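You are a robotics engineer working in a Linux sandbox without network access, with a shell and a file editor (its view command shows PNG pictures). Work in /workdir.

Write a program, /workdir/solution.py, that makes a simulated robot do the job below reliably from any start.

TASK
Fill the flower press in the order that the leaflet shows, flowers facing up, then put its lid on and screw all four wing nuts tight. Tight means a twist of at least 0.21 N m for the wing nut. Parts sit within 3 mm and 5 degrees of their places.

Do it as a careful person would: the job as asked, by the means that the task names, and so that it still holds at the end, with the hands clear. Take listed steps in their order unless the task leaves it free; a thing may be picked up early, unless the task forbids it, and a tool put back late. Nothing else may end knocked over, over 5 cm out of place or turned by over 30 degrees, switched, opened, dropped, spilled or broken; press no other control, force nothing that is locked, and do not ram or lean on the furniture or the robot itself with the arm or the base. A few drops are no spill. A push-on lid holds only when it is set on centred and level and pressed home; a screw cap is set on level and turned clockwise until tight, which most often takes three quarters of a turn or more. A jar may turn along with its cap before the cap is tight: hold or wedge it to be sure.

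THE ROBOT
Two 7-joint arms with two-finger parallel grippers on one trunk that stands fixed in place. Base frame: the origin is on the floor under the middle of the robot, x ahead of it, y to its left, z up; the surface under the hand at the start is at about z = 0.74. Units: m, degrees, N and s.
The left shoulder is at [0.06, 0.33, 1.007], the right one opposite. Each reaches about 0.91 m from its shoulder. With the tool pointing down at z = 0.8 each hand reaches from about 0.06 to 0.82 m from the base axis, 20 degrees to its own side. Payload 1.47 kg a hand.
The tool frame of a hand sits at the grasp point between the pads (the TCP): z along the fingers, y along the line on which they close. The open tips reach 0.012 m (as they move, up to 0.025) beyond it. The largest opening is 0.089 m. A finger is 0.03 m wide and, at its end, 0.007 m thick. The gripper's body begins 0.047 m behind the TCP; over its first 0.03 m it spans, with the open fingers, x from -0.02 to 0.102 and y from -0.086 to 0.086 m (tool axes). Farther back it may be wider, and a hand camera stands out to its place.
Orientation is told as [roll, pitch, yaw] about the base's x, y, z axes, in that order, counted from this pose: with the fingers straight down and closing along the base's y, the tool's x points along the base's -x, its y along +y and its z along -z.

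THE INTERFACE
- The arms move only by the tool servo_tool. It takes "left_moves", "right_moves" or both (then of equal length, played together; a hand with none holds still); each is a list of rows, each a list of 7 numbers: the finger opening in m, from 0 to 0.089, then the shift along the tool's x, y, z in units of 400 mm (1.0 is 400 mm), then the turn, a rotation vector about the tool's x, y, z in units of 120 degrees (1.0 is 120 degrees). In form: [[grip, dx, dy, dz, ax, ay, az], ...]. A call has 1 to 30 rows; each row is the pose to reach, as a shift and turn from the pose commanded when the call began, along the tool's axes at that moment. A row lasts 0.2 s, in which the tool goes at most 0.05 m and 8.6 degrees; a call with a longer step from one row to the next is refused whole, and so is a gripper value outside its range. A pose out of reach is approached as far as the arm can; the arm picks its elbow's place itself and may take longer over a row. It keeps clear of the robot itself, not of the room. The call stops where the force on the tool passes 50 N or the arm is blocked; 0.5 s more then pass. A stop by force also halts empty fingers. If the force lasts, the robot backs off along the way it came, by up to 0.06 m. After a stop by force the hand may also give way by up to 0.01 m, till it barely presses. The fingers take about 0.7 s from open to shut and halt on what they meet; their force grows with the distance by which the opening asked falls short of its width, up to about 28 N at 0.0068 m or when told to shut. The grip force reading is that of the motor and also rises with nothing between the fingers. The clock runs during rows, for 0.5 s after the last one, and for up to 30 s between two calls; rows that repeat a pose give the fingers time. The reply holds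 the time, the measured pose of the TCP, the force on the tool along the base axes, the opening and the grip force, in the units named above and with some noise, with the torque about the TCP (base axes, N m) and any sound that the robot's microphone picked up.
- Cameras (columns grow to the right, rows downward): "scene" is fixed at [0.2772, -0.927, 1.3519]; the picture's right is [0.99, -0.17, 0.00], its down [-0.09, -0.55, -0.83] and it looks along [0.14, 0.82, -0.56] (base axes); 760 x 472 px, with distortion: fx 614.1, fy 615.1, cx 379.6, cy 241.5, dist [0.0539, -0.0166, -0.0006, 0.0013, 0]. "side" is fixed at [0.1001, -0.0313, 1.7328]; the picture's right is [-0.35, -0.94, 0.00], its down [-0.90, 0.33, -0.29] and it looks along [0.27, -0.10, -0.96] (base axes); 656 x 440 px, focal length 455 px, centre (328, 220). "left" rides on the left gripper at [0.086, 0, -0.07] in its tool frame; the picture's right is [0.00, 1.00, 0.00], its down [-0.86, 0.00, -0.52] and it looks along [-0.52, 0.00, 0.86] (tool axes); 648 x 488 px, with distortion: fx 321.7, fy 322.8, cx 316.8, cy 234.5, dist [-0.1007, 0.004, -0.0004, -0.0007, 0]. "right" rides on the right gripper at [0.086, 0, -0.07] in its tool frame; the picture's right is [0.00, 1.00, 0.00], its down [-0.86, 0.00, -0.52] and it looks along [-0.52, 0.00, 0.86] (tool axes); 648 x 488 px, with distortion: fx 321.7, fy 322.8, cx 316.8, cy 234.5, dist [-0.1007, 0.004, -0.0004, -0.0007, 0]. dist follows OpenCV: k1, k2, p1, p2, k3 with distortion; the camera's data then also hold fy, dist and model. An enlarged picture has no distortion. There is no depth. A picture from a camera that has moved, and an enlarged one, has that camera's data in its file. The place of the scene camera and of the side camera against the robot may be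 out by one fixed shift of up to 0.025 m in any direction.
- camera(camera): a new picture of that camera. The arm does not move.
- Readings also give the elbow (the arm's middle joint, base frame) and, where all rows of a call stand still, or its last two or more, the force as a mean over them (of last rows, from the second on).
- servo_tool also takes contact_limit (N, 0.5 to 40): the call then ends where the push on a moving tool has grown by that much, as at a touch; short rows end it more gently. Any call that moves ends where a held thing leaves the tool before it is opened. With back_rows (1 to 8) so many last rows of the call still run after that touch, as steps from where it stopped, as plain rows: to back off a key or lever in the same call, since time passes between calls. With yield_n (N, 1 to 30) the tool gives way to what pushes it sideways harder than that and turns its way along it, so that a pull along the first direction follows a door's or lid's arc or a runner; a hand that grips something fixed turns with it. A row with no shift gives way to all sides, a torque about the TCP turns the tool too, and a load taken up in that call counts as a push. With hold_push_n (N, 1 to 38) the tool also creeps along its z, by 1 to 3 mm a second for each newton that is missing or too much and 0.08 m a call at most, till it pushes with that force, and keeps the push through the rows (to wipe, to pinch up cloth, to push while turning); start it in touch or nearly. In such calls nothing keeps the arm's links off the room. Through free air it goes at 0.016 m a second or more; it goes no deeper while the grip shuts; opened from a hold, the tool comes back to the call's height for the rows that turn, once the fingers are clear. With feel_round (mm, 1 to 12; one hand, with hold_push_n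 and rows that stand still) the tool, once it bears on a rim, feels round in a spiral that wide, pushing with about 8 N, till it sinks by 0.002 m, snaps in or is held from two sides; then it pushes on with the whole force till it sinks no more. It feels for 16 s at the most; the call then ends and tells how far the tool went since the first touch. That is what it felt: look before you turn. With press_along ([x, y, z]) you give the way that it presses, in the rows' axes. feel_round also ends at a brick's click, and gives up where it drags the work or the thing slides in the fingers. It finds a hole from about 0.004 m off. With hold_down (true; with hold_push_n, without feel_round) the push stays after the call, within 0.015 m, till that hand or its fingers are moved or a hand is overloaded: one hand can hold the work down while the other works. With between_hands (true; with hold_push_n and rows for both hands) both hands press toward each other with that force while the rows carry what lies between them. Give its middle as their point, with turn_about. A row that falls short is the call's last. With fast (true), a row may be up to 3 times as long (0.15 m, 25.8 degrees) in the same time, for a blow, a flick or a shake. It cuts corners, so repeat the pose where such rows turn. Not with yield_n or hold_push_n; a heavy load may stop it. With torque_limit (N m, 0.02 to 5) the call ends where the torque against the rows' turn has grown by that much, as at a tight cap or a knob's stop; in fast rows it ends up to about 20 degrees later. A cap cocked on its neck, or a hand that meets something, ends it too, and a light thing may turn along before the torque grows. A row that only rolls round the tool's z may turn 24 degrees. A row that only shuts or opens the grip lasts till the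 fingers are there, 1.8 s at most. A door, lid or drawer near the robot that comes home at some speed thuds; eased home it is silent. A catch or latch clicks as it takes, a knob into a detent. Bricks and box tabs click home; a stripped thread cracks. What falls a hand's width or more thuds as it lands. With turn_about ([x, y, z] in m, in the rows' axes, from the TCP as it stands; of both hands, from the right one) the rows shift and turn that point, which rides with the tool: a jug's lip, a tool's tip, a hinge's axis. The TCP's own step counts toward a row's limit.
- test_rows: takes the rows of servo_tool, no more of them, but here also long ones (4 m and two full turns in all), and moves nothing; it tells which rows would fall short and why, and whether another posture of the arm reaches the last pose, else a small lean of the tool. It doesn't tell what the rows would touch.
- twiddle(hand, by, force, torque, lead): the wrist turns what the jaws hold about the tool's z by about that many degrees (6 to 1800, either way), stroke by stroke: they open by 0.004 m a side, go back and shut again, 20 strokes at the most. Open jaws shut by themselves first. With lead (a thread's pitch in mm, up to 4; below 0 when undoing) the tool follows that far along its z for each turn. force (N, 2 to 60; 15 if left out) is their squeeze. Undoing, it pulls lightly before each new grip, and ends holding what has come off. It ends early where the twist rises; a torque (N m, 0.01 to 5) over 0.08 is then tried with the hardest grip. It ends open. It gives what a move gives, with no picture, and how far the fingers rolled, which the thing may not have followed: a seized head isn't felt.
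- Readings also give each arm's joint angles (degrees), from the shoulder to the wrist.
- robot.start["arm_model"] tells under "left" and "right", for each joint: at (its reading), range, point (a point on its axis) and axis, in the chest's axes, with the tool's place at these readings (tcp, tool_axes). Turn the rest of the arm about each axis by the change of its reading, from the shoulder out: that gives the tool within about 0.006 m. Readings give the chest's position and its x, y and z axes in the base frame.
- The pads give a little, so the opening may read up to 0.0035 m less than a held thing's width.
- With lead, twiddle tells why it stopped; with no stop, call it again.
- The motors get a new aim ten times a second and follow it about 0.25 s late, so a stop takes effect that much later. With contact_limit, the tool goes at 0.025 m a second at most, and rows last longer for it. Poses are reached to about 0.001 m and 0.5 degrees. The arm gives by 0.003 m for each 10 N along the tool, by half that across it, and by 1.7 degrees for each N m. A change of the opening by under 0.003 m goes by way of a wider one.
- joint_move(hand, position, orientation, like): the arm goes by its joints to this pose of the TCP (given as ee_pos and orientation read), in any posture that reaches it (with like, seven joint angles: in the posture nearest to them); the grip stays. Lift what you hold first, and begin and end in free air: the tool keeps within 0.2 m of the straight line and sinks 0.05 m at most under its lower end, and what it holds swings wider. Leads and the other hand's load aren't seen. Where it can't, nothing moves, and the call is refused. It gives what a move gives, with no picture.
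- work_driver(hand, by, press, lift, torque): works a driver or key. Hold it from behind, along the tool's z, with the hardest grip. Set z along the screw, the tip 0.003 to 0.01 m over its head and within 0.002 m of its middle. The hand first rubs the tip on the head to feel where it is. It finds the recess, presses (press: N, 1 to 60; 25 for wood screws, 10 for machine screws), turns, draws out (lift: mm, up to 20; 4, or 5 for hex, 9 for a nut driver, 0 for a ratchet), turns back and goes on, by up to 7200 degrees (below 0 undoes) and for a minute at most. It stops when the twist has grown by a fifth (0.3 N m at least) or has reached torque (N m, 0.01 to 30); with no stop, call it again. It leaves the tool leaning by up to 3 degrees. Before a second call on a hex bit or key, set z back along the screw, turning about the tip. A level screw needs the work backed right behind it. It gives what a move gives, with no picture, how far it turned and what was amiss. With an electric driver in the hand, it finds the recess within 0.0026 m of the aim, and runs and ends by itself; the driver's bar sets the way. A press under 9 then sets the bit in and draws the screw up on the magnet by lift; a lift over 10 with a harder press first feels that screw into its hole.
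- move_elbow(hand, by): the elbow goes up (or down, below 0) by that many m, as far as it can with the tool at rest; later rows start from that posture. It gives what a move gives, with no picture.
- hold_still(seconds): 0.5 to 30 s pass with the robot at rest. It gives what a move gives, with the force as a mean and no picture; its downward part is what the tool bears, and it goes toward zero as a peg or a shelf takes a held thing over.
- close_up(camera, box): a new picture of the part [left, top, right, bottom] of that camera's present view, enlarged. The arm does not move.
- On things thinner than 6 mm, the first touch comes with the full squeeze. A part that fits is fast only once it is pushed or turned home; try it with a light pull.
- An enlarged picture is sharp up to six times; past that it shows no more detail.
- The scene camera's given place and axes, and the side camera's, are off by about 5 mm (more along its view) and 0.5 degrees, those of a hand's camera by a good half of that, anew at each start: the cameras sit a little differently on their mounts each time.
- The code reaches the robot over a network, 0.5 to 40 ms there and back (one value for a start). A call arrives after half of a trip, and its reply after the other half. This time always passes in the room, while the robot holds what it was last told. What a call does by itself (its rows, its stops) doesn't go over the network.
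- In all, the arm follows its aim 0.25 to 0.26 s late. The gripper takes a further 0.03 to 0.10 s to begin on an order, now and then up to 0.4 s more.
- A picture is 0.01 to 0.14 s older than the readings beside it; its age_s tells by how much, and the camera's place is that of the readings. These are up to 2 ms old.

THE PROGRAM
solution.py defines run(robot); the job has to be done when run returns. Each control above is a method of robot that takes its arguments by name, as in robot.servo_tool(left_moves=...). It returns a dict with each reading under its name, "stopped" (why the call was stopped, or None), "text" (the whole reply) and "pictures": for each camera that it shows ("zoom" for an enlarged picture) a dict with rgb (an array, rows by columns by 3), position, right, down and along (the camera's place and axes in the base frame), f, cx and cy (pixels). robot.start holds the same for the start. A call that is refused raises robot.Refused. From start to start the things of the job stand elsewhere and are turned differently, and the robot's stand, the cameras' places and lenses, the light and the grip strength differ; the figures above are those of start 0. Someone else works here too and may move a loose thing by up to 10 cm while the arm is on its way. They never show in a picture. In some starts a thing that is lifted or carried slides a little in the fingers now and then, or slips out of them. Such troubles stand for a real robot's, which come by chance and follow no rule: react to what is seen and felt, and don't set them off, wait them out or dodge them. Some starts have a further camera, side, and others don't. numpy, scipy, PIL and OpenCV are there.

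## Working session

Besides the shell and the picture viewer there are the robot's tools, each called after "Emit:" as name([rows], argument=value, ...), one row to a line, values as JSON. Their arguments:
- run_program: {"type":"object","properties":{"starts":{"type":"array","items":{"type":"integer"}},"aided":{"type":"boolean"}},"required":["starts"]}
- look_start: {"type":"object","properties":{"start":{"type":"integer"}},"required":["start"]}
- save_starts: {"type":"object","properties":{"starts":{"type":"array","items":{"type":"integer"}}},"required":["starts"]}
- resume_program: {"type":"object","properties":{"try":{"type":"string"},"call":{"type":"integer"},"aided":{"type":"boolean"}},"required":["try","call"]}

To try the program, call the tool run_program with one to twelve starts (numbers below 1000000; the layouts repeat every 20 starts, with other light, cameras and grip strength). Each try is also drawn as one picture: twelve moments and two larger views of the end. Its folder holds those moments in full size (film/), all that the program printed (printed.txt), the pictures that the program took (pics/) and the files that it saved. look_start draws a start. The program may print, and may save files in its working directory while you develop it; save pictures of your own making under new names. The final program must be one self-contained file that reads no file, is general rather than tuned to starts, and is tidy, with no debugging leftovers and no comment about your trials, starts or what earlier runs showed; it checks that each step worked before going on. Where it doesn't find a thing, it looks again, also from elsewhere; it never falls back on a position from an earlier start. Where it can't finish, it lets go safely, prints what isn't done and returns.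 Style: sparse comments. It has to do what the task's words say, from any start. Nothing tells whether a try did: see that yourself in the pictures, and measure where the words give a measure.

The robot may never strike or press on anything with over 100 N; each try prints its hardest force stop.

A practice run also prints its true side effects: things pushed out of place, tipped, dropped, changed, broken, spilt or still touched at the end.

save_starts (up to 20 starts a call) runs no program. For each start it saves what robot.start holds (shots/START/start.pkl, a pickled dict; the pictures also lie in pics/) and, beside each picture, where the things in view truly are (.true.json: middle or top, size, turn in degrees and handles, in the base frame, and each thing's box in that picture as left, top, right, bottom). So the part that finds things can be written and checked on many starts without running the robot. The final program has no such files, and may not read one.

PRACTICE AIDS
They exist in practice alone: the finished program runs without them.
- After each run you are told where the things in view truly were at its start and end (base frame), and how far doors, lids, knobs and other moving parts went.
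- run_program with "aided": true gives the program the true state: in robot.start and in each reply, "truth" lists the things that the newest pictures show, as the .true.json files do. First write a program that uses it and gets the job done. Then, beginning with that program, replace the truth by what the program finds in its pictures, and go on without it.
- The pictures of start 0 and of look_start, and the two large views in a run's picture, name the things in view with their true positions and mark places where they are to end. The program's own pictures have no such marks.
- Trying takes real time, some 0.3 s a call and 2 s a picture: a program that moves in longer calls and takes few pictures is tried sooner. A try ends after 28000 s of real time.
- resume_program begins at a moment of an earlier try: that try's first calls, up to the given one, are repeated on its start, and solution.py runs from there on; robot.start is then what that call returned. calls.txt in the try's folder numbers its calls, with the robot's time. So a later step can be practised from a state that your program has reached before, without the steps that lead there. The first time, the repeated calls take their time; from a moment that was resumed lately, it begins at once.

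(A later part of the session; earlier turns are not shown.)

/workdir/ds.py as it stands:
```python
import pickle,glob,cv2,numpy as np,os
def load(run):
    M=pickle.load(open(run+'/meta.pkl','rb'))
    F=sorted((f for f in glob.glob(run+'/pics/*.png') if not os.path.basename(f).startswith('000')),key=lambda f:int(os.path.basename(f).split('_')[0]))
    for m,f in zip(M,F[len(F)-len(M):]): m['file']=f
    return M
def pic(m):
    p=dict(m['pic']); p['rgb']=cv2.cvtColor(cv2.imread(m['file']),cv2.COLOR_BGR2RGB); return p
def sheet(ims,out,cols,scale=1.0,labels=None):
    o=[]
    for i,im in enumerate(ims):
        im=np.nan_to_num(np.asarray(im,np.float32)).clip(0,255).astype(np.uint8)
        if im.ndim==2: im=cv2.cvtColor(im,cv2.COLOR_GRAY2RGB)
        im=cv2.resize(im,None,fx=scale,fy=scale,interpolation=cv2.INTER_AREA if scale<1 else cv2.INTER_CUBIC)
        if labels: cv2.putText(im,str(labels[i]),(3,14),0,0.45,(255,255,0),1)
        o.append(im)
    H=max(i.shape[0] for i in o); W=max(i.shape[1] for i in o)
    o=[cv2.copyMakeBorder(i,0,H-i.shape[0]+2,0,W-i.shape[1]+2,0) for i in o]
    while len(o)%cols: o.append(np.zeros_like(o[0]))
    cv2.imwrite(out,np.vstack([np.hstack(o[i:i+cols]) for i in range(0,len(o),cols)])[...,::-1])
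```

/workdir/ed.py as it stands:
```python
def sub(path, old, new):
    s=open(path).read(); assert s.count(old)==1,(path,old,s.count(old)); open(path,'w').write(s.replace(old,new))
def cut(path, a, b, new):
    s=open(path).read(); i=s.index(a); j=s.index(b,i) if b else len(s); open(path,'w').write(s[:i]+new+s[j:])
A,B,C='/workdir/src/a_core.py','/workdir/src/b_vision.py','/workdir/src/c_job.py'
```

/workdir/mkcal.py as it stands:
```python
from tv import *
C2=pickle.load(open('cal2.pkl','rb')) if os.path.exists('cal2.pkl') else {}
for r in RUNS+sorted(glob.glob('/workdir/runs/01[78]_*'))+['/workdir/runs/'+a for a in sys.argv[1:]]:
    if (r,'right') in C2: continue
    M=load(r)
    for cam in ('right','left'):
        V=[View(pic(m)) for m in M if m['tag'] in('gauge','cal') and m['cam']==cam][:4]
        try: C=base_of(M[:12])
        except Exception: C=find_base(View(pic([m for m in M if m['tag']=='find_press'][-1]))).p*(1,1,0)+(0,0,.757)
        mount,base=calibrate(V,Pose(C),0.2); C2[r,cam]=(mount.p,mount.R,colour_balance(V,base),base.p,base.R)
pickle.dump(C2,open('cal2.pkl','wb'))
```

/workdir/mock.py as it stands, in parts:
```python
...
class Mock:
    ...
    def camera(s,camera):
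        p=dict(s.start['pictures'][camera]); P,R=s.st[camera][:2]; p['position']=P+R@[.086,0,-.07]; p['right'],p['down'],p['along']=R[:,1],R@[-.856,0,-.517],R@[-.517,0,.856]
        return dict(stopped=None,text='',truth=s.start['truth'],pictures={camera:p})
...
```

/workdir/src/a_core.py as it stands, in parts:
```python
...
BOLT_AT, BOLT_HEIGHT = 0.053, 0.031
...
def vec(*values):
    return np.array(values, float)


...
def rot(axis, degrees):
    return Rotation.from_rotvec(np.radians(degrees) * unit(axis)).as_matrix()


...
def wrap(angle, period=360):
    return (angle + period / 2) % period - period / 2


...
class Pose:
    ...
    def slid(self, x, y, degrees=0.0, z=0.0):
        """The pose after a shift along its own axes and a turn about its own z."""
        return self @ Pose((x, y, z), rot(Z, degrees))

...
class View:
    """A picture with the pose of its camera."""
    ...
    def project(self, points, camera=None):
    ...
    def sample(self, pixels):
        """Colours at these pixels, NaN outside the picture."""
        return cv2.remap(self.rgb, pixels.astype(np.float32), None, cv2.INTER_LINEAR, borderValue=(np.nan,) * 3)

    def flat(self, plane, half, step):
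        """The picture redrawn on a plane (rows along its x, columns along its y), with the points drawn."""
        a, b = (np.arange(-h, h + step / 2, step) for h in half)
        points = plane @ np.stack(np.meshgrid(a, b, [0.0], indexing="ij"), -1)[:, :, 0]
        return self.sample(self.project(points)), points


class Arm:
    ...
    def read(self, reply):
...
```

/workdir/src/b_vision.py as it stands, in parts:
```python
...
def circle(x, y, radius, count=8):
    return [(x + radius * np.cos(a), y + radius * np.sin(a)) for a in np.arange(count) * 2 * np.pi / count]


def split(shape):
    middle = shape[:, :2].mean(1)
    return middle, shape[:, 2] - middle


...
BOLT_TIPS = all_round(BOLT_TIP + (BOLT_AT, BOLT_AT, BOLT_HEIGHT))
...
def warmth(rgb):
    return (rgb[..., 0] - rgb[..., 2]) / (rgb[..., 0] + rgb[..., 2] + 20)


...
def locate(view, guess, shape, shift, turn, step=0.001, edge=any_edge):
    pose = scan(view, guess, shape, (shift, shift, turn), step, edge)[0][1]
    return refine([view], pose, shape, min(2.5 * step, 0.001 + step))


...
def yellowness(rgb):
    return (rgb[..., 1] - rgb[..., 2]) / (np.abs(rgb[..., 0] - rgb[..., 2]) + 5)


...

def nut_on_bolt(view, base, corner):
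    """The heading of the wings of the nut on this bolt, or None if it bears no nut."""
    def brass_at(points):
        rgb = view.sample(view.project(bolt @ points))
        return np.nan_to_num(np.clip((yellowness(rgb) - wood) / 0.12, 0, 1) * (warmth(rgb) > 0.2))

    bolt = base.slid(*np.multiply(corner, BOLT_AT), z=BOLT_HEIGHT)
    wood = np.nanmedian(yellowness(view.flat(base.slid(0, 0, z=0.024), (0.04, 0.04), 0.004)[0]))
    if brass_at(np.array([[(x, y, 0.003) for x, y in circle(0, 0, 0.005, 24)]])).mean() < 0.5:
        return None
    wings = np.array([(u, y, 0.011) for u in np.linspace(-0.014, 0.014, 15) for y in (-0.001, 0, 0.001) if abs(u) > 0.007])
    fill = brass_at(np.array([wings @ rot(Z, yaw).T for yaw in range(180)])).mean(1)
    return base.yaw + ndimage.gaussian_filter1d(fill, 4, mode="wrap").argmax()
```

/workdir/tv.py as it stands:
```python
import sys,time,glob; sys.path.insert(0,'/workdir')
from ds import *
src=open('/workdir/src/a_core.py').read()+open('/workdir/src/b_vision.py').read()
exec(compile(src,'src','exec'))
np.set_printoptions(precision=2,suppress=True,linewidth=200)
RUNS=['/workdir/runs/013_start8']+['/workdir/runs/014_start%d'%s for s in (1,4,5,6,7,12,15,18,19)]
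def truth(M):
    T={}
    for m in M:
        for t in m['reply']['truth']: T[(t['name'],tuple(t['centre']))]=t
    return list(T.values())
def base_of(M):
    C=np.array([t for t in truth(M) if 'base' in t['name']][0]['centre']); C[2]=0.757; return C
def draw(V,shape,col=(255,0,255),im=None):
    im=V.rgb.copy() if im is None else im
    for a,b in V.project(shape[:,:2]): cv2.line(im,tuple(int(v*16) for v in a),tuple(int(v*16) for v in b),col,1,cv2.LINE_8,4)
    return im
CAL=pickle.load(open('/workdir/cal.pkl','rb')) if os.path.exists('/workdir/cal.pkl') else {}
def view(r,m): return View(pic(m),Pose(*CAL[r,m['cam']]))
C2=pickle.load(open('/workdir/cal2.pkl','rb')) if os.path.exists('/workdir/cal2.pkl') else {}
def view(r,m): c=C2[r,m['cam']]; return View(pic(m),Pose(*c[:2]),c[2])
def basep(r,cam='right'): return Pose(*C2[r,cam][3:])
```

Emit:
run_program(starts=[142,143,145,146,147,149,150,151,154,155,157,158], aided=true)

```text
start 142: the program ran to its end; ended at 1203 s after 600 calls; force stops 0; side effects: none; picture: runs/028_start142/film.png
truly, at the start (base frame, m): corrugated card middle [0.41, 0.19, 0.808], turned -90.0 degrees; pansy blotter middle [0.564, -0.31, 0.808], turned -90.0 degrees; corrugated card middle [0.485, 0.19, 0.808], turned -90.0 degrees; fern blotter middle [0.489, -0.45, 0.808], turned -90.0 degrees; corrugated card middle [0.56, 0.19, 0.808], turned -90.0 degrees; marigold blotter middle [0.414, -0.325, 0.808], turned -90.0 degrees; flower press lid middle [0.55, 0.033, 0.76], turned -90.0 degrees; wing nut middle [0.414, 0.097, 0.756], turned 58.0 degrees; wing nut middle [0.346, -0.251, 0.748], turned 122.0 degrees; wing nut middle [0.352, -0.329, 0.748], turned -77.0 degrees; wing nut middle [0.652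, -0.286, 0.756], turned -81.0 degrees; flower press base middle [0.53, -0.135, 0.768], turned -90.0 degrees; flower press drawing board middle [0.52, -0.135, 0.75], turned -90.0 degrees
truly, at the end (base frame, m): corrugated card middle [0.53, -0.136, 0.768], turned -92.0 degrees; pansy blotter middle [0.53, -0.136, 0.761], turned -92.0 degrees; corrugated card middle [0.53, -0.135, 0.763], turned -92.0 degrees; fern blotter middle [0.53, -0.134, 0.766], turned -92.0 degrees; corrugated card middle [0.531, -0.136, 0.758], turned -92.0 degrees; marigold blotter middle [0.53, -0.135, 0.771], turned -92.0 degrees; flower press lid middle [0.531, -0.135, 0.784], turned -91.0 degrees; wing nut middle [0.477, -0.081, 0.789], turned -3.0 degrees; wing nut middle [0.582, -0.188, 0.789], turned -43.0 degrees; wing nut middle [0.583, -0.082, 0.789], turned 162.0 degrees; wing nut middle [0.476, -0.187, 0.789], turned 164.0 degrees

start 143: the program ran to its end; ended at 1188 s after 576 calls; force stops 0; side effects: none; picture: runs/028_start143/film.png
truly, at the start (base frame, m): corrugated card middle [0.46, 0.09, 0.808], turned -90.0 degrees; pansy blotter middle [0.614, -0.41, 0.808], turned -90.0 degrees; corrugated card middle [0.535, 0.09, 0.808], turned -90.0 degrees; fern blotter middle [0.539, -0.55, 0.808], turned -90.0 degrees; corrugated card middle [0.61, 0.09, 0.808], turned -90.0 degrees; marigold blotter middle [0.464, -0.425, 0.808], turned -90.0 degrees; flower press lid middle [0.6, -0.067, 0.76], turned -90.0 degrees; wing nut middle [0.641, 0.084, 0.756], turned -68.0 degrees; wing nut middle [0.674, -0.386, 0.756], turned -90.0 degrees; wing nut middle [0.484, -0.312, 0.756], turned -54.0 degrees; wing nut middle [0.683, -0.231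, 0.756], turned 164.0 degrees; flower press base middle [0.58, -0.235, 0.768], turned -90.0 degrees; flower press drawing board middle [0.57, -0.235, 0.75], turned -90.0 degrees; flower press leaflet middle [0.86, -0.294, 0.873], turned -87.0 degrees
truly, at the end (base frame, m): corrugated card middle [0.579, -0.234, 0.768], turned -91.0 degrees; pansy blotter middle [0.58, -0.235, 0.761], turned -92.0 degrees; corrugated card middle [0.581, -0.236, 0.763], turned -94.0 degrees; fern blotter middle [0.581, -0.235, 0.766], turned -94.0 degrees; corrugated card middle [0.58, -0.237, 0.758], turned -91.0 degrees; marigold blotter middle [0.579, -0.235, 0.771], turned -91.0 degrees; flower press lid middle [0.58, -0.236, 0.784], turned 89.0 degrees; wing nut middle [0.633, -0.183, 0.789], turned 161.0 degrees; wing nut middle [0.526, -0.287, 0.789], turned 149.0 degrees; wing nut middle [0.527, -0.181, 0.789], turned 165.0 degrees; wing nut middle [0.632, -0.289, 0.789], turned -33.0 degrees

start 145: the program ran to its end; ended at 1114 s after 517 calls; force stops 0; side effects: none; picture: runs/028_start145/film.png
truly, at the start (base frame, m): corrugated card middle [0.31, 0.19, 0.808], turned -90.0 degrees; pansy blotter middle [0.465, -0.31, 0.808], turned -90.0 degrees; corrugated card middle [0.385, 0.19, 0.808], turned -90.0 degrees; fern blotter middle [0.39, -0.45, 0.808], turned -90.0 degrees; corrugated card middle [0.46, 0.19, 0.808], turned -90.0 degrees; marigold blotter middle [0.315, -0.325, 0.808], turned -90.0 degrees; flower press lid middle [0.422, 0.032, 0.76], turned 160.0 degrees; wing nut middle [0.249, -0.15, 0.748], turned -48.0 degrees; wing nut middle [0.412, -0.272, 0.756], turned 135.0 degrees; wing nut middle [0.533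, -0.324, 0.756], turned 76.0 degrees; wing nut middle [0.437, -0.521, 0.756], turned 6.0 degrees; flower press base middle [0.43, -0.135, 0.768], turned -90.0 degrees; flower press drawing board middle [0.42, -0.135, 0.75], turned -90.0 degrees; flower press leaflet middle [0.727, -0.174, 0.873], turned -92.0 degrees
truly, at the end (base frame, m): corrugated card middle [0.431, -0.138, 0.768], turned -90.0 degrees; pansy blotter middle [0.43, -0.137, 0.761], turned -90.0 degrees; corrugated card middle [0.431, -0.138, 0.763], turned -89.0 degrees; fern blotter middle [0.431, -0.135, 0.766], turned -89.0 degrees; corrugated card middle [0.431, -0.137, 0.758], turned -90.0 degrees; marigold blotter middle [0.431, -0.136, 0.771], turned -91.0 degrees; flower press lid middle [0.431, -0.136, 0.784], turned 90.0 degrees; wing nut middle [0.484, -0.189, 0.79], turned 72.0 degrees; wing nut middle [0.378, -0.189, 0.79], turned -110.0 degrees; wing nut middle [0.483, -0.083, 0.79], turned -105.0 degrees; wing nut middle [0.377, -0.083, 0.79], turned 104.0 degrees
Not done: a nut is no longer seen on its bolt

start 146: the program ran to its end; ended at 1685 s after 851 calls; force stops 0; side effects: none; picture: runs/028_start146/film.png
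truly, at the start (base frame, m): corrugated card middle [0.41, 0.14, 0.808], turned -90.0 degrees; pansy blotter middle [0.565, -0.36, 0.808], turned -90.0 degrees; corrugated card middle [0.485, 0.14, 0.808], turned -90.0 degrees; fern blotter middle [0.49, -0.5, 0.808], turned -90.0 degrees; corrugated card middle [0.56, 0.14, 0.808], turned -90.0 degrees; marigold blotter middle [0.415, -0.375, 0.808], turned -90.0 degrees; flower press lid middle [0.459, -0.02, 0.76], turned 20.0 degrees; wing nut middle [0.6, 0.074, 0.756], turned 10.0 degrees; wing nut middle [0.624, -0.16, 0.756], turned -77.0 degrees; wing nut middle [0.359, -0.407, 0.749], turned 164.0 degrees; wing nut middle [0.557, -0.464, 0.756], turned 58.0 degrees; flower press base middle [0.53, -0.185, 0.768], turned -90.0 degrees; flower press drawing board middle [0.52, -0.185, 0.75], turned -90.0 degrees
truly, at the end (base frame, m): corrugated card middle [0.53, -0.184, 0.768], turned -89.0 degrees; pansy blotter middle [0.528, -0.183, 0.761], turned -90.0 degrees; corrugated card middle [0.529, -0.183, 0.763], turned -90.0 degrees; fern blotter middle [0.528, -0.183, 0.766], turned -90.0 degrees; corrugated card middle [0.529, -0.185, 0.758], turned -90.0 degrees; marigold blotter middle [0.528, -0.184, 0.771], turned -89.0 degrees; flower press lid middle [0.529, -0.185, 0.784], turned -90.0 degrees; wing nut middle [0.476, -0.131, 0.789], turned -23.0 degrees; wing nut middle [0.475, -0.237, 0.789], turned 141.0 degrees; wing nut middle [0.582, -0.132, 0.789], turned -23.0 degrees; wing nut middle [0.581, -0.238, 0.789], turned -55.0 degrees

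start 147: the program ran to its end; ended at 1383 s after 702 calls; force stops 0; side effects: none; picture: runs/028_start147/film.png
truly, at the start (base frame, m): corrugated card middle [0.36, 0.29, 0.808], turned -90.0 degrees; pansy blotter middle [0.514, -0.21, 0.808], turned -90.0 degrees; corrugated card middle [0.435, 0.29, 0.808], turned -90.0 degrees; fern blotter middle [0.439, -0.35, 0.808], turned -90.0 degrees; corrugated card middle [0.51, 0.29, 0.808], turned -90.0 degrees; marigold blotter middle [0.364, -0.225, 0.808], turned -90.0 degrees; flower press lid middle [0.5, 0.133, 0.76], turned -90.0 degrees; wing nut middle [0.573, -0.067, 0.756], turned -81.0 degrees; wing nut middle [0.359, 0.153, 0.756], turned 71.0 degrees; wing nut middle [0.393, 0.09, 0.756], turned -135.0 degrees; wing nut middle [0.306, 0.215, 0.746], turned 96.0 degrees; flower press base middle [0.48, -0.035, 0.768], turned -90.0 degrees; flower press drawing board middle [0.47, -0.035, 0.75], turned -90.0 degrees; flower press leaflet middle [0.787, -0.02, 0.873], turned -84.0 degrees
truly, at the end (base frame, m): corrugated card middle [0.481, -0.036, 0.768], turned -90.0 degrees; pansy blotter middle [0.481, -0.034, 0.761], turned -90.0 degrees; corrugated card middle [0.48, -0.035, 0.763], turned -91.0 degrees; fern blotter middle [0.481, -0.034, 0.766], turned -90.0 degrees; corrugated card middle [0.48, -0.037, 0.758], turned -91.0 degrees; marigold blotter middle [0.48, -0.034, 0.771], turned -90.0 degrees; flower press lid middle [0.481, -0.035, 0.784], turned 89.0 degrees; wing nut middle [0.534, 0.017, 0.79], turned -75.0 degrees; wing nut middle [0.427, -0.088, 0.79], turned -89.0 degrees; wing nut middle [0.533, -0.089, 0.79], turned 91.0 degrees;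 wing nut middle [0.309, 0.211, 0.746], turned 144.0 degrees
Not done: a nut lies where no hand can take it

start 149: the program ran to its end; ended at 1319 s after 665 calls; force stops 0; side effects: none; picture: runs/028_start149/film.png
truly, at the start (base frame, m): corrugated card middle [0.31, 0.24, 0.808], turned -90.0 degrees; pansy blotter middle [0.464, -0.26, 0.808], turned -90.0 degrees; corrugated card middle [0.385, 0.24, 0.808], turned -90.0 degrees; fern blotter middle [0.389, -0.4, 0.808], turned -90.0 degrees; corrugated card middle [0.46, 0.24, 0.808], turned -90.0 degrees; marigold blotter middle [0.314, -0.275, 0.808], turned -90.0 degrees; flower press lid middle [0.45, 0.083, 0.76], turned -90.0 degrees; wing nut middle [0.348, 0.018, 0.756], turned -133.0 degrees; wing nut middle [0.252, 0.229, 0.745], turned -100.0 degrees; wing nut middle [0.32, 0.134, 0.756], turned 158.0 degrees; wing nut middle [0.351, -0.327, 0.756], turned -168.0 degrees; flower press base middle [0.43, -0.085, 0.768], turned -90.0 degrees; flower press drawing board middle [0.42, -0.085, 0.75], turned -90.0 degrees; flower press leaflet middle [0.719, -0.169, 0.873], turned -98.0 degrees
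truly, at the end (base frame, m): corrugated card middle [0.426, -0.087, 0.768], turned -93.0 degrees; pansy blotter middle [0.426, -0.086, 0.761], turned -92.0 degrees; corrugated card middle [0.427, -0.087, 0.763], turned -92.0 degrees; fern blotter middle [0.426, -0.086, 0.766], turned -93.0 degrees; corrugated card middle [0.428, -0.088, 0.758], turned -91.0 degrees; marigold blotter middle [0.426, -0.086, 0.771], turned -92.0 degrees; flower press lid middle [0.427, -0.087, 0.784], turned 89.0 degrees; wing nut middle [0.482, -0.034, 0.789], turned -25.0 degrees; wing nut middle [0.374, -0.138, 0.789], turned -13.0 degrees; wing nut middle [0.48, -0.14, 0.789], turned -24.0 degrees; wing nut middle [0.376, -0.033, 0.789], turned -179.0 degrees

start 150: the program ran to its end; ended at 1036 s after 493 calls; force stops 0; side effects: none; picture: runs/028_start150/film.png
truly, at the start (base frame, m): corrugated card middle [0.51, 0.14, 0.808], turned -90.0 degrees; pansy blotter middle [0.665, -0.36, 0.808], turned -90.0 degrees; corrugated card middle [0.585, 0.14, 0.808], turned -90.0 degrees; fern blotter middle [0.59, -0.5, 0.808], turned -90.0 degrees; corrugated card middle [0.66, 0.14, 0.808], turned -90.0 degrees; marigold blotter middle [0.515, -0.375, 0.808], turned -90.0 degrees; flower press lid middle [0.69, -0.019, 0.76], turned 99.0 degrees; wing nut middle [0.701, -0.302, 0.756], turned -156.0 degrees; wing nut middle [0.557, -0.341, 0.756], turned -37.0 degrees; wing nut middle [0.448, -0.105, 0.748], turned -153.0 degrees; wing nut middle [0.565, -0.286, 0.756], turned 71.0 degrees; flower press base middle [0.63, -0.185, 0.768], turned -90.0 degrees; flower press drawing board middle [0.62, -0.185, 0.75], turned -90.0 degrees
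truly, at the end (base frame, m): corrugated card middle [0.563, -0.159, 0.774], turned -41.0 degrees; pansy blotter middle [0.562, -0.158, 0.766], turned -40.0 degrees; corrugated card middle [0.564, -0.159, 0.769], turned -40.0 degrees; fern blotter middle [0.563, -0.158, 0.771], turned -41.0 degrees; corrugated card middle [0.564, -0.159, 0.764], turned -41.0 degrees; marigold blotter middle [0.563, -0.158, 0.776], turned -40.0 degrees; flower press lid middle [0.563, -0.157, 0.79], turned 140.0 degrees; wing nut middle [0.569, -0.233, 0.795], turned -57.0 degrees; wing nut middle [0.637, -0.152, 0.794], turned -63.0 degrees; wing nut middle [0.467, -0.223, 0.754], turned -151.0 degrees; wing nut middle [0.557, -0.083, 0.796], turned -68.0 degrees
Not done: the right arm did not get through: stopped in row 2 (right hand): the force on the tool changed by as much as was asked; the commanded pose now lies on the row's line, as far along as the tool got

start 151: the program ran to its end; ended at 1296 s after 628 calls; force stops 0; side effects: none; picture: runs/028_start151/film.png
truly, at the start (base frame, m): corrugated card middle [0.51, 0.19, 0.808], turned -90.0 degrees; pansy blotter middle [0.664, -0.31, 0.808], turned -90.0 degrees; corrugated card middle [0.585, 0.19, 0.808], turned -90.0 degrees; fern blotter middle [0.589, -0.45, 0.808], turned -90.0 degrees; corrugated card middle [0.66, 0.19, 0.808], turned -90.0 degrees; marigold blotter middle [0.514, -0.325, 0.808], turned -90.0 degrees; flower press lid middle [0.65, 0.033, 0.76], turned -90.0 degrees; wing nut middle [0.53, -0.048, 0.756], turned -41.0 degrees; wing nut middle [0.576, -0.339, 0.756], turned -35.0 degrees; wing nut middle [0.448, -0.231, 0.748], turned -139.0 degrees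; wing nut middle [0.477, 0.118, 0.756], turned -103.0 degrees; flower press base middle [0.63, -0.135, 0.768], turned -90.0 degrees; flower press drawing board middle [0.62, -0.135, 0.75], turned -90.0 degrees
truly, at the end (base frame, m): corrugated card middle [0.629, -0.133, 0.768], turned -93.0 degrees; pansy blotter middle [0.63, -0.134, 0.761], turned -93.0 degrees; corrugated card middle [0.631, -0.135, 0.763], turned -92.0 degrees; fern blotter middle [0.63, -0.133, 0.766], turned -92.0 degrees; corrugated card middle [0.631, -0.134, 0.758], turned -93.0 degrees; marigold blotter middle [0.63, -0.133, 0.771], turned -93.0 degrees; flower press lid middle [0.631, -0.134, 0.784], turned -91.0 degrees; wing nut middle [0.576, -0.187, 0.789], turned 156.0 degrees; wing nut middle [0.683, -0.082, 0.789], turned 168.0 degrees; wing nut middle [0.682, -0.188, 0.789], turned 149.0 degrees; wing nut middle [0.577, -0.081, 0.789], turned 175.0 degrees

start 154: the program ran to its end; ended at 1171 s after 531 calls; force stops 0; side effects: none; picture: runs/028_start154/film.png
truly, at the start (base frame, m): corrugated card middle [0.51, 0.19, 0.808], turned -90.0 degrees; pansy blotter middle [0.664, -0.31, 0.808], turned -90.0 degrees; corrugated card middle [0.585, 0.19, 0.808], turned -90.0 degrees; fern blotter middle [0.589, -0.45, 0.808], turned -90.0 degrees; corrugated card middle [0.66, 0.19, 0.808], turned -90.0 degrees; marigold blotter middle [0.514, -0.325, 0.808], turned -90.0 degrees; flower press lid middle [0.621, 0.038, 0.76], turned 12.0 degrees; wing nut middle [0.724, -0.102, 0.756], turned -142.0 degrees; wing nut middle [0.757, -0.05, 0.756], turned -38.0 degrees; wing nut middle [0.444, -0.341, 0.748], turned 128.0 degrees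; wing nut middle [0.462, 0.092, 0.749], turned 59.0 degrees; flower press base middle [0.63, -0.135, 0.768], turned -90.0 degrees; flower press drawing board middle [0.62, -0.135, 0.75], turned -90.0 degrees
truly, at the end (base frame, m): corrugated card middle [0.627, -0.136, 0.768], turned -89.0 degrees; pansy blotter middle [0.627, -0.135, 0.761], turned -89.0 degrees; corrugated card middle [0.627, -0.137, 0.763], turned -89.0 degrees; fern blotter middle [0.627, -0.136, 0.766], turned -89.0 degrees; corrugated card middle [0.627, -0.137, 0.758], turned -90.0 degrees; marigold blotter middle [0.626, -0.136, 0.771], turned -89.0 degrees; flower press lid middle [0.628, -0.136, 0.784], turned -90.0 degrees; wing nut middle [0.575, -0.189, 0.79], turned -118.0 degrees; wing nut middle [0.575, -0.083, 0.79], turned -89.0 degrees; wing nut middle [0.681, -0.189, 0.79], turned -112.0 degrees; wing nut middle [0.681, -0.083, 0.79], turned -103.0 degrees
Not done: a nut is no longer seen on its bolt

start 155: the program ran to its end; ended at 1298 s after 646 calls; force stops 0; side effects: none; picture: runs/028_start155/film.png
truly, at the start (base frame, m): corrugated card middle [0.41, 0.29, 0.808], turned -90.0 degrees; pansy blotter middle [0.564, -0.21, 0.808], turned -90.0 degrees; corrugated card middle [0.485, 0.29, 0.808], turned -90.0 degrees; fern blotter middle [0.489, -0.35, 0.808], turned -90.0 degrees; corrugated card middle [0.56, 0.29, 0.808], turned -90.0 degrees; marigold blotter middle [0.414, -0.225, 0.808], turned -90.0 degrees; flower press lid middle [0.55, 0.133, 0.76], turned -90.0 degrees; wing nut middle [0.514, 0.266, 0.756], turned -79.0 degrees; wing nut middle [0.64, 0.026, 0.756], turned 178.0 degrees; wing nut middle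 [0.664, -0.199, 0.756], turned -13.0 degrees; wing nut middle [0.535, -0.292, 0.756], turned -144.0 degrees; flower press base middle [0.53, -0.035, 0.768], turned -90.0 degrees; flower press drawing board middle [0.52, -0.035, 0.75], turned -90.0 degrees; flower press leaflet middle [0.814, -0.025, 0.873], turned -89.0 degrees
truly, at the end (base frame, m): corrugated card middle [0.531, -0.037, 0.758], turned -92.0 degrees; pansy blotter middle [0.531, -0.034, 0.761], turned -91.0 degrees; corrugated card middle [0.531, -0.036, 0.763], turned -92.0 degrees; fern blotter middle [0.53, -0.037, 0.766], turned -91.0 degrees; corrugated card middle [0.531, -0.036, 0.768], turned -92.0 degrees; marigold blotter middle [0.531, -0.035, 0.771], turned -91.0 degrees; flower press lid middle [0.531, -0.036, 0.784], turned 89.0 degrees; wing nut middle [0.478, 0.018, 0.789], turned -175.0 degrees; wing nut middle [0.584, 0.017, 0.789], turned -179.0 degrees; wing nut middle [0.477, -0.088, 0.789], turned -13.0 degrees; wing nut middle [0.583, -0.089, 0.789], turned 151.0 degrees

start 157: the program ran to its end; ended at 1080 s after 514 calls; force stops 0; side effects: none; picture: runs/028_start157/film.png
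truly, at the start (base frame, m): corrugated card middle [0.36, 0.09, 0.808], turned -90.0 degrees; pansy blotter middle [0.514, -0.41, 0.808], turned -90.0 degrees; corrugated card middle [0.435, 0.09, 0.808], turned -90.0 degrees; fern blotter middle [0.439, -0.55, 0.808], turned -90.0 degrees; corrugated card middle [0.51, 0.09, 0.808], turned -90.0 degrees; marigold blotter middle [0.364, -0.425, 0.808], turned -90.0 degrees; flower press lid middle [0.5, -0.067, 0.76], turned -90.0 degrees; wing nut middle [0.332, 0.118, 0.756], turned 129.0 degrees; wing nut middle [0.393, -0.094, 0.756], turned 136.0 degrees; wing nut middle [0.401, -0.032, 0.756], turned 99.0 degrees; wing nut middle [0.332, -0.556, 0.756], turned -158.0 degrees; flower press base middle [0.48, -0.235, 0.768], turned -90.0 degrees; flower press drawing board middle [0.47, -0.235, 0.75], turned -90.0 degrees; flower press leaflet middle [0.772, -0.195, 0.873], turned -101.0 degrees
truly, at the end (base frame, m): corrugated card middle [0.504, -0.165, 0.773], turned -37.0 degrees; pansy blotter middle [0.503, -0.166, 0.766], turned -36.0 degrees; corrugated card middle [0.503, -0.166, 0.768], turned -35.0 degrees; fern blotter middle [0.503, -0.165, 0.771], turned -35.0 degrees; corrugated card middle [0.504, -0.166, 0.763], turned -36.0 degrees; marigold blotter middle [0.503, -0.165, 0.776], turned -36.0 degrees; flower press lid middle [0.504, -0.165, 0.789], turned -35.0 degrees; wing nut middle [0.578, -0.153, 0.795], turned 127.0 degrees; wing nut middle [0.517, -0.24, 0.795], turned 126.0 degrees; wing nut middle [0.49, -0.092, 0.795], turned 136.0 degrees; wing nut middle [0.43, -0.18, 0.799], turned -23.0 degrees; flower press drawing board middle [0.471, -0.234, 0.75], turned -90.0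 degrees
Not done: the right hand does not hold what it should

start 158: the program ran to its end; ended at 99 s after 45 calls; force stops 0; side effects: none; picture: runs/028_start158/film.png
truly, at the start (base frame, m): corrugated card middle [0.46, 0.14, 0.808], turned -90.0 degrees; pansy blotter middle [0.614, -0.36, 0.808], turned -90.0 degrees; corrugated card middle [0.535, 0.14, 0.808], turned -90.0 degrees; fern blotter middle [0.539, -0.5, 0.808], turned -90.0 degrees; corrugated card middle [0.61, 0.14, 0.808], turned -90.0 degrees; marigold blotter middle [0.464, -0.375, 0.808], turned -90.0 degrees; flower press lid middle [0.6, -0.017, 0.76], turned -90.0 degrees; wing nut middle [0.394, -0.307, 0.748], turned 57.0 degrees; wing nut middle [0.425, -0.238, 0.756], turned -177.0 degrees; wing nut middle [0.447, -0.466, 0.756], turned 155.0 degrees; wing nut middle [0.447, -0.072, 0.756], turned -116.0 degrees; flower press base middle [0.58, -0.185, 0.768], turned -90.0 degrees; flower press drawing board middle [0.57, -0.185, 0.75], turned -90.0 degrees
truly, at the end (base frame, m): corrugated card middle [0.46, 0.14, 0.808], turned -90.0 degrees; pansy blotter middle [0.614, -0.36, 0.808], turned -90.0 degrees; corrugated card middle [0.535, 0.14, 0.808], turned -90.0 degrees; fern blotter middle [0.539, -0.5, 0.808], turned -90.0 degrees; corrugated card middle [0.61, 0.14, 0.808], turned -90.0 degrees; marigold blotter middle [0.464, -0.375, 0.808], turned -90.0 degrees; flower press lid middle [0.6, -0.017, 0.76], turned -90.0 degrees; wing nut middle [0.394, -0.307, 0.748], turned 57.0 degrees; wing nut middle [0.425, -0.238, 0.756], turned -177.0 degrees; wing nut middle [0.447, -0.466, 0.756], turned 155.0 degrees; wing nut middle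 [0.447, -0.072, 0.756], turned -116.0 degrees
Not done: the left arm did not get through: out of reach
```

```bash
cd /workdir; python3 mkcal.py $(cd runs; ls -d 028_start*) 2>&1 | tail -1; for s in 150 157; do echo == $s; awk '/add_lid/{f=1} f' runs/028_start$s/log.txt | grep -vE "fly|see_nut|TRUTH nut|fit_nut|nut_plan|spots|HELD|overhead|take_nut|pick_nut" | sed -E 's/ q \[.*//' | python3 -c "
import sys
L=sys.stdin.read().split('\n')
i=next(k for k,l in enumerate(L) if 'TROUBLE' in l)
print('\n'.join(l[:190] for l in L[max(0,i-22):i+6]))"; done; echo == 158; tail -8 runs/028_start158/log.txt | cut -c1-250
```

```text
== 150
 #338 t732 see_bolts () -> None
   TRUTH [0.629, -0.185, 0.768] -90.0 card -1,0,11 y-91 t0 | pans 0,2,4 y-90 t0 | card 0,-1,6 y-90 t0 | fern 0,2,9 y-91 t0 | card 0,-1,1 y-91 t0 | mari 0,2,14 y-90 t0 | lid 0,0,27 y89 t0 | n
#338 t732 seat_nut ((1 -1)) -> None
        stroke 180 [ 681.7 -236.9  821.6] F [-0.7 -1.6 -0.8] Mz 0.03 q7 101.3 w 8.1
        stroke 180 [ 681.5 -235.9  821.3] F [-0.4 -0.1 -0.2] Mz -0.02 q7 101.4 w 8.1
        stroke 180 [ 682.4 -237.2  820.8] F [ 1.9 -1.6  0.1] Mz 0.05 q7 101.0 w 8.7
        stroke 180 [ 682.  -236.3  820.7] F [ 2.3 -0.1  0.4] Mz 0.03 q7 100.9 w 9.5
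        stroke 180 [ 682.  -236.8  819.4] F [ 1.9 -0.1  0.2] Mz 0.07 q7 101.1 w 7.8
        stroke 180 [ 681.6 -236.4  818.7] F [1.9 0.6 0.3] Mz 0.04 q7 101.1 w 7.9
        stroke 180 [ 681.8 -236.1  818.2] F [ 0.1 -0.3 -0.6] Mz -0.02 q7 101.1 w 8.5
        stroke 180 [ 681.6 -236.6  817.6] F [0.5 0.2 0.6] Mz -0.04 q7 100.7 w 8.0
#350 t781 run_down ((1 -1) 1440) -> None
 #352 t786 see_bolts () -> None
   TRUTH [0.63, -0.185, 0.768] -91.0 card -1,0,11 y-91 t0 | pans -1,2,4 y-91 t0 | card -1,-1,6 y-90 t0 | fern -1,1,9 y-91 t0 | card 0,-1,1 y-92 t0 | mari -1,2,14 y-90 t0 | lid -1,0,27 y89 t0
     settle 1 [ 0.4 -0.2 -0.3] [ 66  20 -35 133  21  33 -13] F [-0.9  0.  -0.4]
     settle 1 [ 0.2  0.1 -0.2] [  40   27  -21  107   12   48 -143] F [-0.4 -0.1 -0.4]
  #365 t811 stopped in row 10 (right hand): the force on the tool change 
     press z 822.4 -> 822.3 xy [ 0.5783 -0.1295] F [ 0.7 -0.1 -0.2] [-0.9 -0.6  4.2] M [-0.03  0.02  0.  ]
     press z 822.3 -> 820.1 xy [ 0.5779 -0.1306] F [-0.9 -0.6  4.2] [ 0.4 -2.   3.5] M [ 0.   -0.01  0.02]
 #367 t817 start_nut (P(0.2,-0.0,33.9|-180.0,0.0,-0.0) [ 0.5775 -0.1295  0.7888]) -> True
 #371 t823 see_bolts () -> None
   TRUTH [0.63, -0.184, 0.768] -90.0 card -1,1,11 y-90 t0 | pans -1,2,4 y-90 t0 | card -1,-1,6 y-90 t0 | fern 0,2,9 y-90 t0 | card 0,-1,1 y-91 t0 | mari 0,2,14 y-89 t0 | lid -1,1,27 y90 t0 |
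TROUBLE in seat_nut a nut does not take the thread
#371 t823 let_go () -> None
 #373 t825 see_bolts () -> None
   TRUTH [0.63, -0.184, 0.768] -90.0 card -1,1,11 y-90 t0 | pans -1,2,4 y-90 t0 | card -1,-1,6 y-90 t0 | fern 0,2,9 y-90 t0 | card 0,-1,1 y-91 t0 | mari 0,2,14 y-89 t0 | lid -1,1,27 y90 t0 |
  #385 t843 survey (0.1) -> None
     settle 2 [0.  0.2 0.3] [ 22  28   2 102  -9  53 134] F [-0.2 -0.9 -0.5]
== 157
#254 t503 add_lid () -> None
 #256 t505 see_bolts () -> None
   TRUTH [0.48, -0.236, 0.768] -90.0 card 0,-1,11 y-91 t0 | pans -1,0,4 y-90 t0 | card -1,1,6 y-90 t0 | fern -1,2,9 y-90 t0 | card 1,-1,1 y-90 t0 | mari 0,0,13 y-91 t0 | lid 1,1,27 y-90 t0
  #269 t527 survey (0.02) -> None
     settle 2 [ 0.3 -0.7 -0.4] [-52   0  12 153   0  27 118] F [ 0.  -0.4 -0.4]
TROUBLE in seat_nut the right hand does not hold what it should
#283 t551 let_go () -> None
 #286 t559 see_bolts () -> None
   TRUTH [0.48, -0.236, 0.768] -90.0 card 0,-1,11 y-91 t0 | pans -1,0,4 y-90 t0 | card -1,1,6 y-90 t0 | fern -1,2,9 y-90 t0 | card 1,-1,1 y-90 t0 | mari 0,0,13 y-91 t0 | lid 1,1,27 y-90 t0
     settle 2 [ 0.4 -0.5  0.5] [  8   9  26 142  -8  30  86] F [-0.1 -0.5 -0.5]
     settle 3 [ 0.4 -0.1  0.5] [   8   -5   -1  148    0   37 -135] F [-0.5 -1.5  0.1]
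== 158
  #37 t79 stopped in row 13 (left hand): the force on the tool changed 
 #39 t84 calibrate () -> (P(0.1,-0.2,-3.3|0.2,0.1,-0.1) P(579.7,-184.6,756.8|0.0,0.0,0.0))
#39 t84 gauge (left) -> None
  #40 t88  ['left hand out of reach, approached as far as the arm can: row 3 (row 3: the arm is stretched; short by 0.008 m and 0.0 degrees)']
TROUBLE in read_order the left arm did not get through: out of reach q [44 62  3 20 -3 98 45] [-26 -18  -1 119   0  79 -57]
#41 t90 let_go () -> None
     fly left t98 [-26 -18  -1 119   0  79 -58] err 1.3
END t98 real 142 calls 45
```

```bash
cd /workdir && for s in 150 157; do echo == $s; awk '/add_lid/{f=1} f' runs/028_start$s/log.txt | grep -vE "fly|fit_nut|HELD|overhead|take_nut|stroke|settle|let_go|see_bolts" | sed -E 's/ q \[.*//; s/card.*lid/lid/; s/\| card[^|]*//g' | awk '/TROUBLE/{f=1} f' | cut -c1-210 | (if [ $s = 150 ]; then head -22; else grep -A22 "run_down ((1 -1)" | head -30; fi); done
```

```text
== 150
TROUBLE in seat_nut a nut does not take the thread
   TRUTH [0.63, -0.184, 0.768] -90.0 lid -1,1,27 y90 t0 | nut -53,-53,33 y-107 t0 | nut 53,-53,33 y-113 t0 | nut -53,53,37 y76 t0 | nut 53,53,33 y83 t0
  #385 t843 survey (0.1) -> None
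   spots [[578, -128], [575, -168], [633, -223], [631, -139], [667, -347], [573, -201]]
  #389 t848 see_nut (right [ 0.578  -0.1278  0.7898]) -> P(576.7,-131.1,788.7|-5.3,5.6,75.4)
   TRUTH nut 577,-237,790 y-107 t0 | nut 683,-237,790 y-113 t0 | nut 577,-131,794 y76 t0 | nut 683,-131,790 y83 t0
  #389 t848 nut_plan (P(576.7,-131.1,788.7|-5.3,5.6,75.4) right) -> (right P(577.3,-126.9,822.5|106.9,-138.1,7.5) 0.011 None)
  #395 t861 pick_nut (right P(577.3,-126.9,822.5|106.9,-138.1,7.5) 0.011 P(576.7,-131.1,788.7|-5.3,5.6,75.4)) -> P(0.1,0.0,34.4|-0.0,-180.0,-0.0)
  #399 t871 stopped in row 4 (right hand): the force on the tool changed 
TROUBLE in start_nut the right arm did not get through: stopped in row 4 (right hand): the force on the tool changed by as much as was asked; the commanded pose now lies on the row's line, as far along as the t
TROUBLE in seat_nut the right arm did not get through: stopped in row 4 (right hand): the force on the tool changed by as much as was asked; the commanded pose now lies on the row's line, as far along as the to
  #400 t872 stopped in row 2 (right hand): the force on the tool changed 
   TRUTH [0.624, -0.179, 0.773] -91.0 lid 0,1,32 y89 t0 | nut -54,-52,38 y-108 t0 | nut 52,-53,38 y-114 t0 | nut -48,45,39 y-25 t49 | nut 54,53,38 y83 t0
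TROUBLE in see_nut no nut is seen where one was expected
TROUBLE in seat_nut no nut is seen where one was expected
   TRUTH [0.624, -0.179, 0.773] -91.0 lid 0,1,32 y89 t0 | nut -54,-52,38 y-108 t0 | nut 52,-53,38 y-114 t0 | nut -48,45,39 y-25 t49 | nut 54,53,38 y83 t0
TROUBLE in see_nut no nut is seen where one was expected
TROUBLE in seat_nut no nut is seen where one was expected
   TRUTH [0.624, -0.179, 0.773] -91.0 lid 0,1,32 y89 t0 | nut -54,-52,38 y-108 t0 | nut 52,-53,38 y-114 t0 | nut -48,45,39 y-25 t49 | nut 54,53,38 y83 t0
TROUBLE in see_nut no nut is seen where one was expected
TROUBLE in seat_nut no nut is seen where one was expected
   TRUTH [0.624, -0.179, 0.773] -91.0 lid 0,1,32 y89 t0 | nut -54,-52,38 y-108 t0 | nut 52,-53,38 y-114 t0 | nut -48,45,39 y-25 t49 | nut 54,53,38 y83 t0
== 157
#418 t908 run_down ((1 -1) 1440) -> None
   TRUTH [0.481, -0.234, 0.768] -90.0 lid 1,0,27 y-89 t0 | nut 53,-53,33 y72 t0 | nut -53,-53,33 y71 t0 | nut 53,53,33 y81 t0
  #433 t936 survey (0.1) -> None
   spots [[359, -608]]
  #437 t940 see_nut (right [ 0.3592 -0.6075  0.752 ]) -> P(359.4,-609.1,749.1|0.0,0.0,0.2)
   TRUTH nut 534,-287,790 y72 t0 | nut 428,-287,790 y71 t0 | nut 534,-181,790 y81 t0 | nut 360,-609,756 y180 t0
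  #437 t940 nut_plan (P(359.4,-609.1,749.1|0.0,0.0,0.2) right) -> (right P(359.4,-609.1,783.1|0.4,-180.0,-0.0) 0.011 None)
  #443 t956 pick_nut (right P(359.4,-609.1,783.1|0.4,-180.0,-0.0) 0.011 P(359.4,-609.1,749.1|0.0,0.0,0.2)) -> P(0.3,-0.0,34.0|0.0,180.0,0.0)
  #448 t968 stopped in row 6 (right hand): the force on the tool changed 
     press z 822.4 -> 821.6 xy [ 0.4272 -0.1823] F [1.5 0.  0.4] [-2.2 -3.8  5.4] M [-0.06  0.11  0.02]
     press z 821.6 -> 821.0 xy [ 0.4267 -0.1809] F [-2.2 -3.8  5.4] [-0.6  0.   1.5] M [-0.18  0.03  0.06]
 #450 t974 start_nut (P(0.3,-0.0,34.0|0.0,180.0,0.0) [ 0.4274 -0.1807  0.786 ]) -> True
   TRUTH [0.481, -0.234, 0.768] -90.0 lid 0,1,27 y-90 t0 | nut 53,-53,33 y72 t0 | nut -53,-53,33 y71 t0 | nut 53,53,33 y81 t0 | nut -53,53,37 y-103 t0
TROUBLE in seat_nut a nut does not take the thread
   TRUTH [0.481, -0.234, 0.768] -90.0 lid 0,1,27 y-90 t0 | nut 53,-53,33 y72 t0 | nut -53,-53,33 y71 t0 | nut 53,53,33 y81 t0 | nut -53,53,37 y-103 t0
  #469 t1002 survey (-0.04) -> None
   spots [[426, -179], [516, -399], [363, -405], [438, -533]]
  #473 t1008 see_nut (right [ 0.4255 -0.1795  0.787 ]) -> P(427.4,-181.8,787.4|-5.7,5.9,76.3)
   TRUTH nut 534,-287,790 y72 t0 | nut 428,-287,790 y71 t0 | nut 534,-181,790 y81 t0 | nut 428,-181,794 y-103 t0
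  #473 t1008 nut_plan (P(427.4,-181.8,787.4|-5.7,5.9,76.3) right) -> (right P(428.1,-177.4,821.1|107.9,-137.0,8.0) 0.011 None)
  #479 t1022 pick_nut (right P(428.1,-177.4,821.1|107.9,-137.0,8.0) 0.011 P(427.4,-181.8,787.4|-5.7,5.9,76.3)) -> P(-0.5,-0.0,33.6|0.0,179.9,0.0)
  #483 t1031 stopped in row 4 (right hand): the force on the tool changed 
TROUBLE in start_nut the right arm did not get through: stopped in row 4 (right hand): the force on the tool changed by as much as was asked; the commanded pose now lies on the row's line, as far along as the t
```

```bash
cd /workdir && cat > tw1.py <<'E'
from tv import *
CORN=[(-1,-1),(1,1),(1,-1),(-1,1)]
def cases():
  out=[]
  for r in sorted(glob.glob('/workdir/runs/02[158]_start*')):
    if (r,'right') not in C2: continue
    for m in load(r):
        T=m['reply'].get('truth',[]); b=[t for t in T if 'base' in t['name']]; lid=[t for t in T if 'lid' in t['name']]
        if m['tag']!='overhead' or not b or not lid or abs(lid[0]['centre'][2]-.784)>.0015 or abs(b[0]['centre'][2]-.768)>.0005: continue
        c=np.array(b[0]['centre']); c[2]=.757
        if np.hypot(*(lid[0]['centre']-c)[:2])>.005: continue
        V=view(r,m); b0=basep(r,m['cam']); c0=C2.setdefault((r,'c'),base_of(load(r)[:12]))
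        g=Pose(b0.p+(c-c0),rot(Z,b[0]['yaw']+90))
        base,a=locate(V,g,BOLT_TIPS,.002,1,.0005)
        for k in CORN:
            p=Pose(c,rot(Z,b[0]['yaw']+90))@vec(k[0]*.053,k[1]*.053,0)
            n=[t for t in T if 'nut' in t['name'] and np.hypot(*(t['centre']-p)[:2])<.004 and t['centre'][2]>.785]
            bolt=base.slid(*np.multiply(k,BOLT_AT),z=BOLT_HEIGHT)
            out.append(dict(r=r[-7:],n=m['n'],k=k,nut=n[0] if n else None,res=nut_on_bolt(V,base,k),im=V.flat(bolt+.003*Z,(.022,.022),.0004)[0],a=a,V=V,base=base))
  return out
if __name__=='__main__':
  C=cases()
  for c in C: c['V'].rgb=c['V'].rgb.astype(np.float16)
  pickle.dump([{**c,'V':vars(c['V'])|{'given':None,'camera':(c['V'].camera.p,c['V'].camera.R)},'base':(c['base'].p,c['base'].R)} for c in C],open('/tmp/bolts.pkl','wb'))
  miss=[c for c in C if c['nut'] and c['res'] is None]; fp=[c for c in C if not c['nut'] and c['res'] is not None]
  print(len(C),sum(bool(c['nut']) for c in C),len(miss),len(fp))
  u={}
  for c in miss: u.setdefault((c['r'],c['k']),c)
  ok=[c for c in C if c['nut'] and c['res'] is not None][::25]; no=[c for c in C if not c['nut']][::22]
  S=list(u.values())+fp+ok+no
  sheet([c['im'] for c in S],'v/a.png',10,1.2,['%s %s %s'%(c['r'][-3:],c['nut'] and int(c['nut']['centre'][2]*1000),'ok' if (c['res'] is None)==(c['nut'] is None) else 'XX') for c in S])
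E
time python3 tw1.py
```

```text
832 418 19 0
real	0m39.984s
user	0m37.973s
sys	0m2.071s
```

View /workdir/v/a.png

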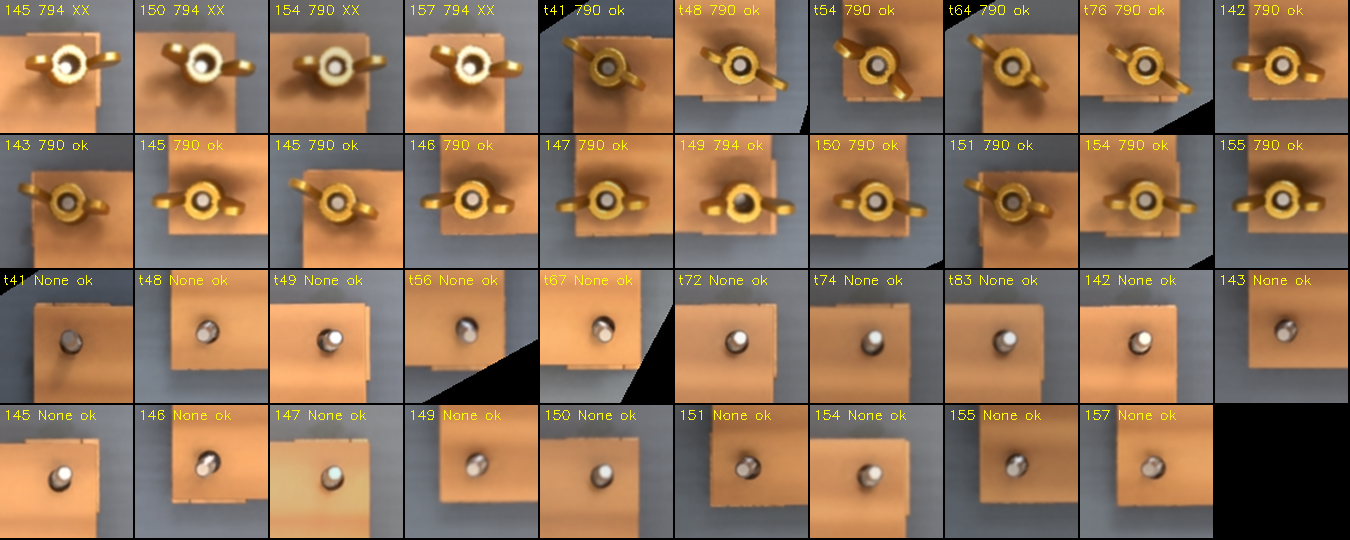

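```bash
cd /workdir && python3 - <<'E'
from ed import *
cut(B,'def nut_on_bolt',None,'''def nut_on_bolt(view, base, corner):
    """The heading of the wings of the nut on this bolt, or None if it bears no nut."""
    def colours(points):
        return np.nan_to_num(view.sample(view.project(bolt @ points)))

    def brass_at(points):
        rgb = colours(points)
        yellow = np.clip((yellowness(rgb) - yellowness(wood) - 0.02) / 0.08, 0, 1) * (warmth(rgb) > 0.15)
        return np.maximum(yellow, rgb[..., 1] > 1.2 * wood[1])

    bolt = base.slid(*np.multiply(corner, BOLT_AT), z=BOLT_HEIGHT)
    wood = np.percentile(colours(np.array([[(x, y, -0.007) for x, y in circle(0, 0, 0.0105, 36)]]))[0], 60, 0)
    SC.append(brass_at(np.array([[(x, y, 0.003) for x, y in circle(0, 0, 0.0052, 24)]])).mean())
    if SC[-1] < 0.45:
        return None
    wings = np.array([(u, y, 0.011) for u in np.linspace(-0.014, 0.014, 15) for y in (-0.001, 0, 0.001) if abs(u) > 0.007])
    fill = brass_at(np.array([wings @ rot(Z, yaw).T for yaw in range(180)])).mean(1)
    return base.yaw + ndimage.gaussian_filter1d(fill, 4, mode="wrap").argmax()
''')
E
cat > tw2.py <<'E'
from tv import *
import tv
tv.SC=[]
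C=pickle.load(open('/tmp/bolts.pkl','rb')); cache={}
for c in C:
    V=View.__new__(View); V.__dict__=dict(c['V']); V.camera=Pose(*V.camera); V.rgb=V.rgb.astype(np.float32)
    c['new']=nut_on_bolt(V,Pose(*c['base']),c['k']); c['s']=tv.SC[-1] if tv.SC else 0
P=[c for c in C if c['nut']]; N=[c for c in C if not c['nut']]
print('nut',np.percentile([c['s'] for c in P],(0,1,5,50)),'none',np.percentile([c['s'] for c in N],(50,95,99,100)))
for key in 'res','new': print(key,np.percentile([abs(wrap(c[key]-c['nut']['yaw'],180)) for c in P if c[key] is not None],(50,90,99,100)))
S=sorted(P,key=lambda c:c['s'])[:10]+sorted(N,key=lambda c:-c['s'])[:10]+sorted([c for c in P if c['new'] is not None],key=lambda c:-abs(wrap(c['new']-c['nut']['yaw'],180)))[:10]
sheet([c['im'] for c in S],'v/a.png',10,1.0,['%s %.2f'%(c['r'][-3:],c['s']) for c in S])
E
python3 tw2.py
```

```text
nut [0.7  0.87 0.97 1.  ] none [0.   0.04 0.04 0.04]
res [ 0.34  1.07  1.4  26.94]
new [ 0.34  0.99  1.9  20.06]
```

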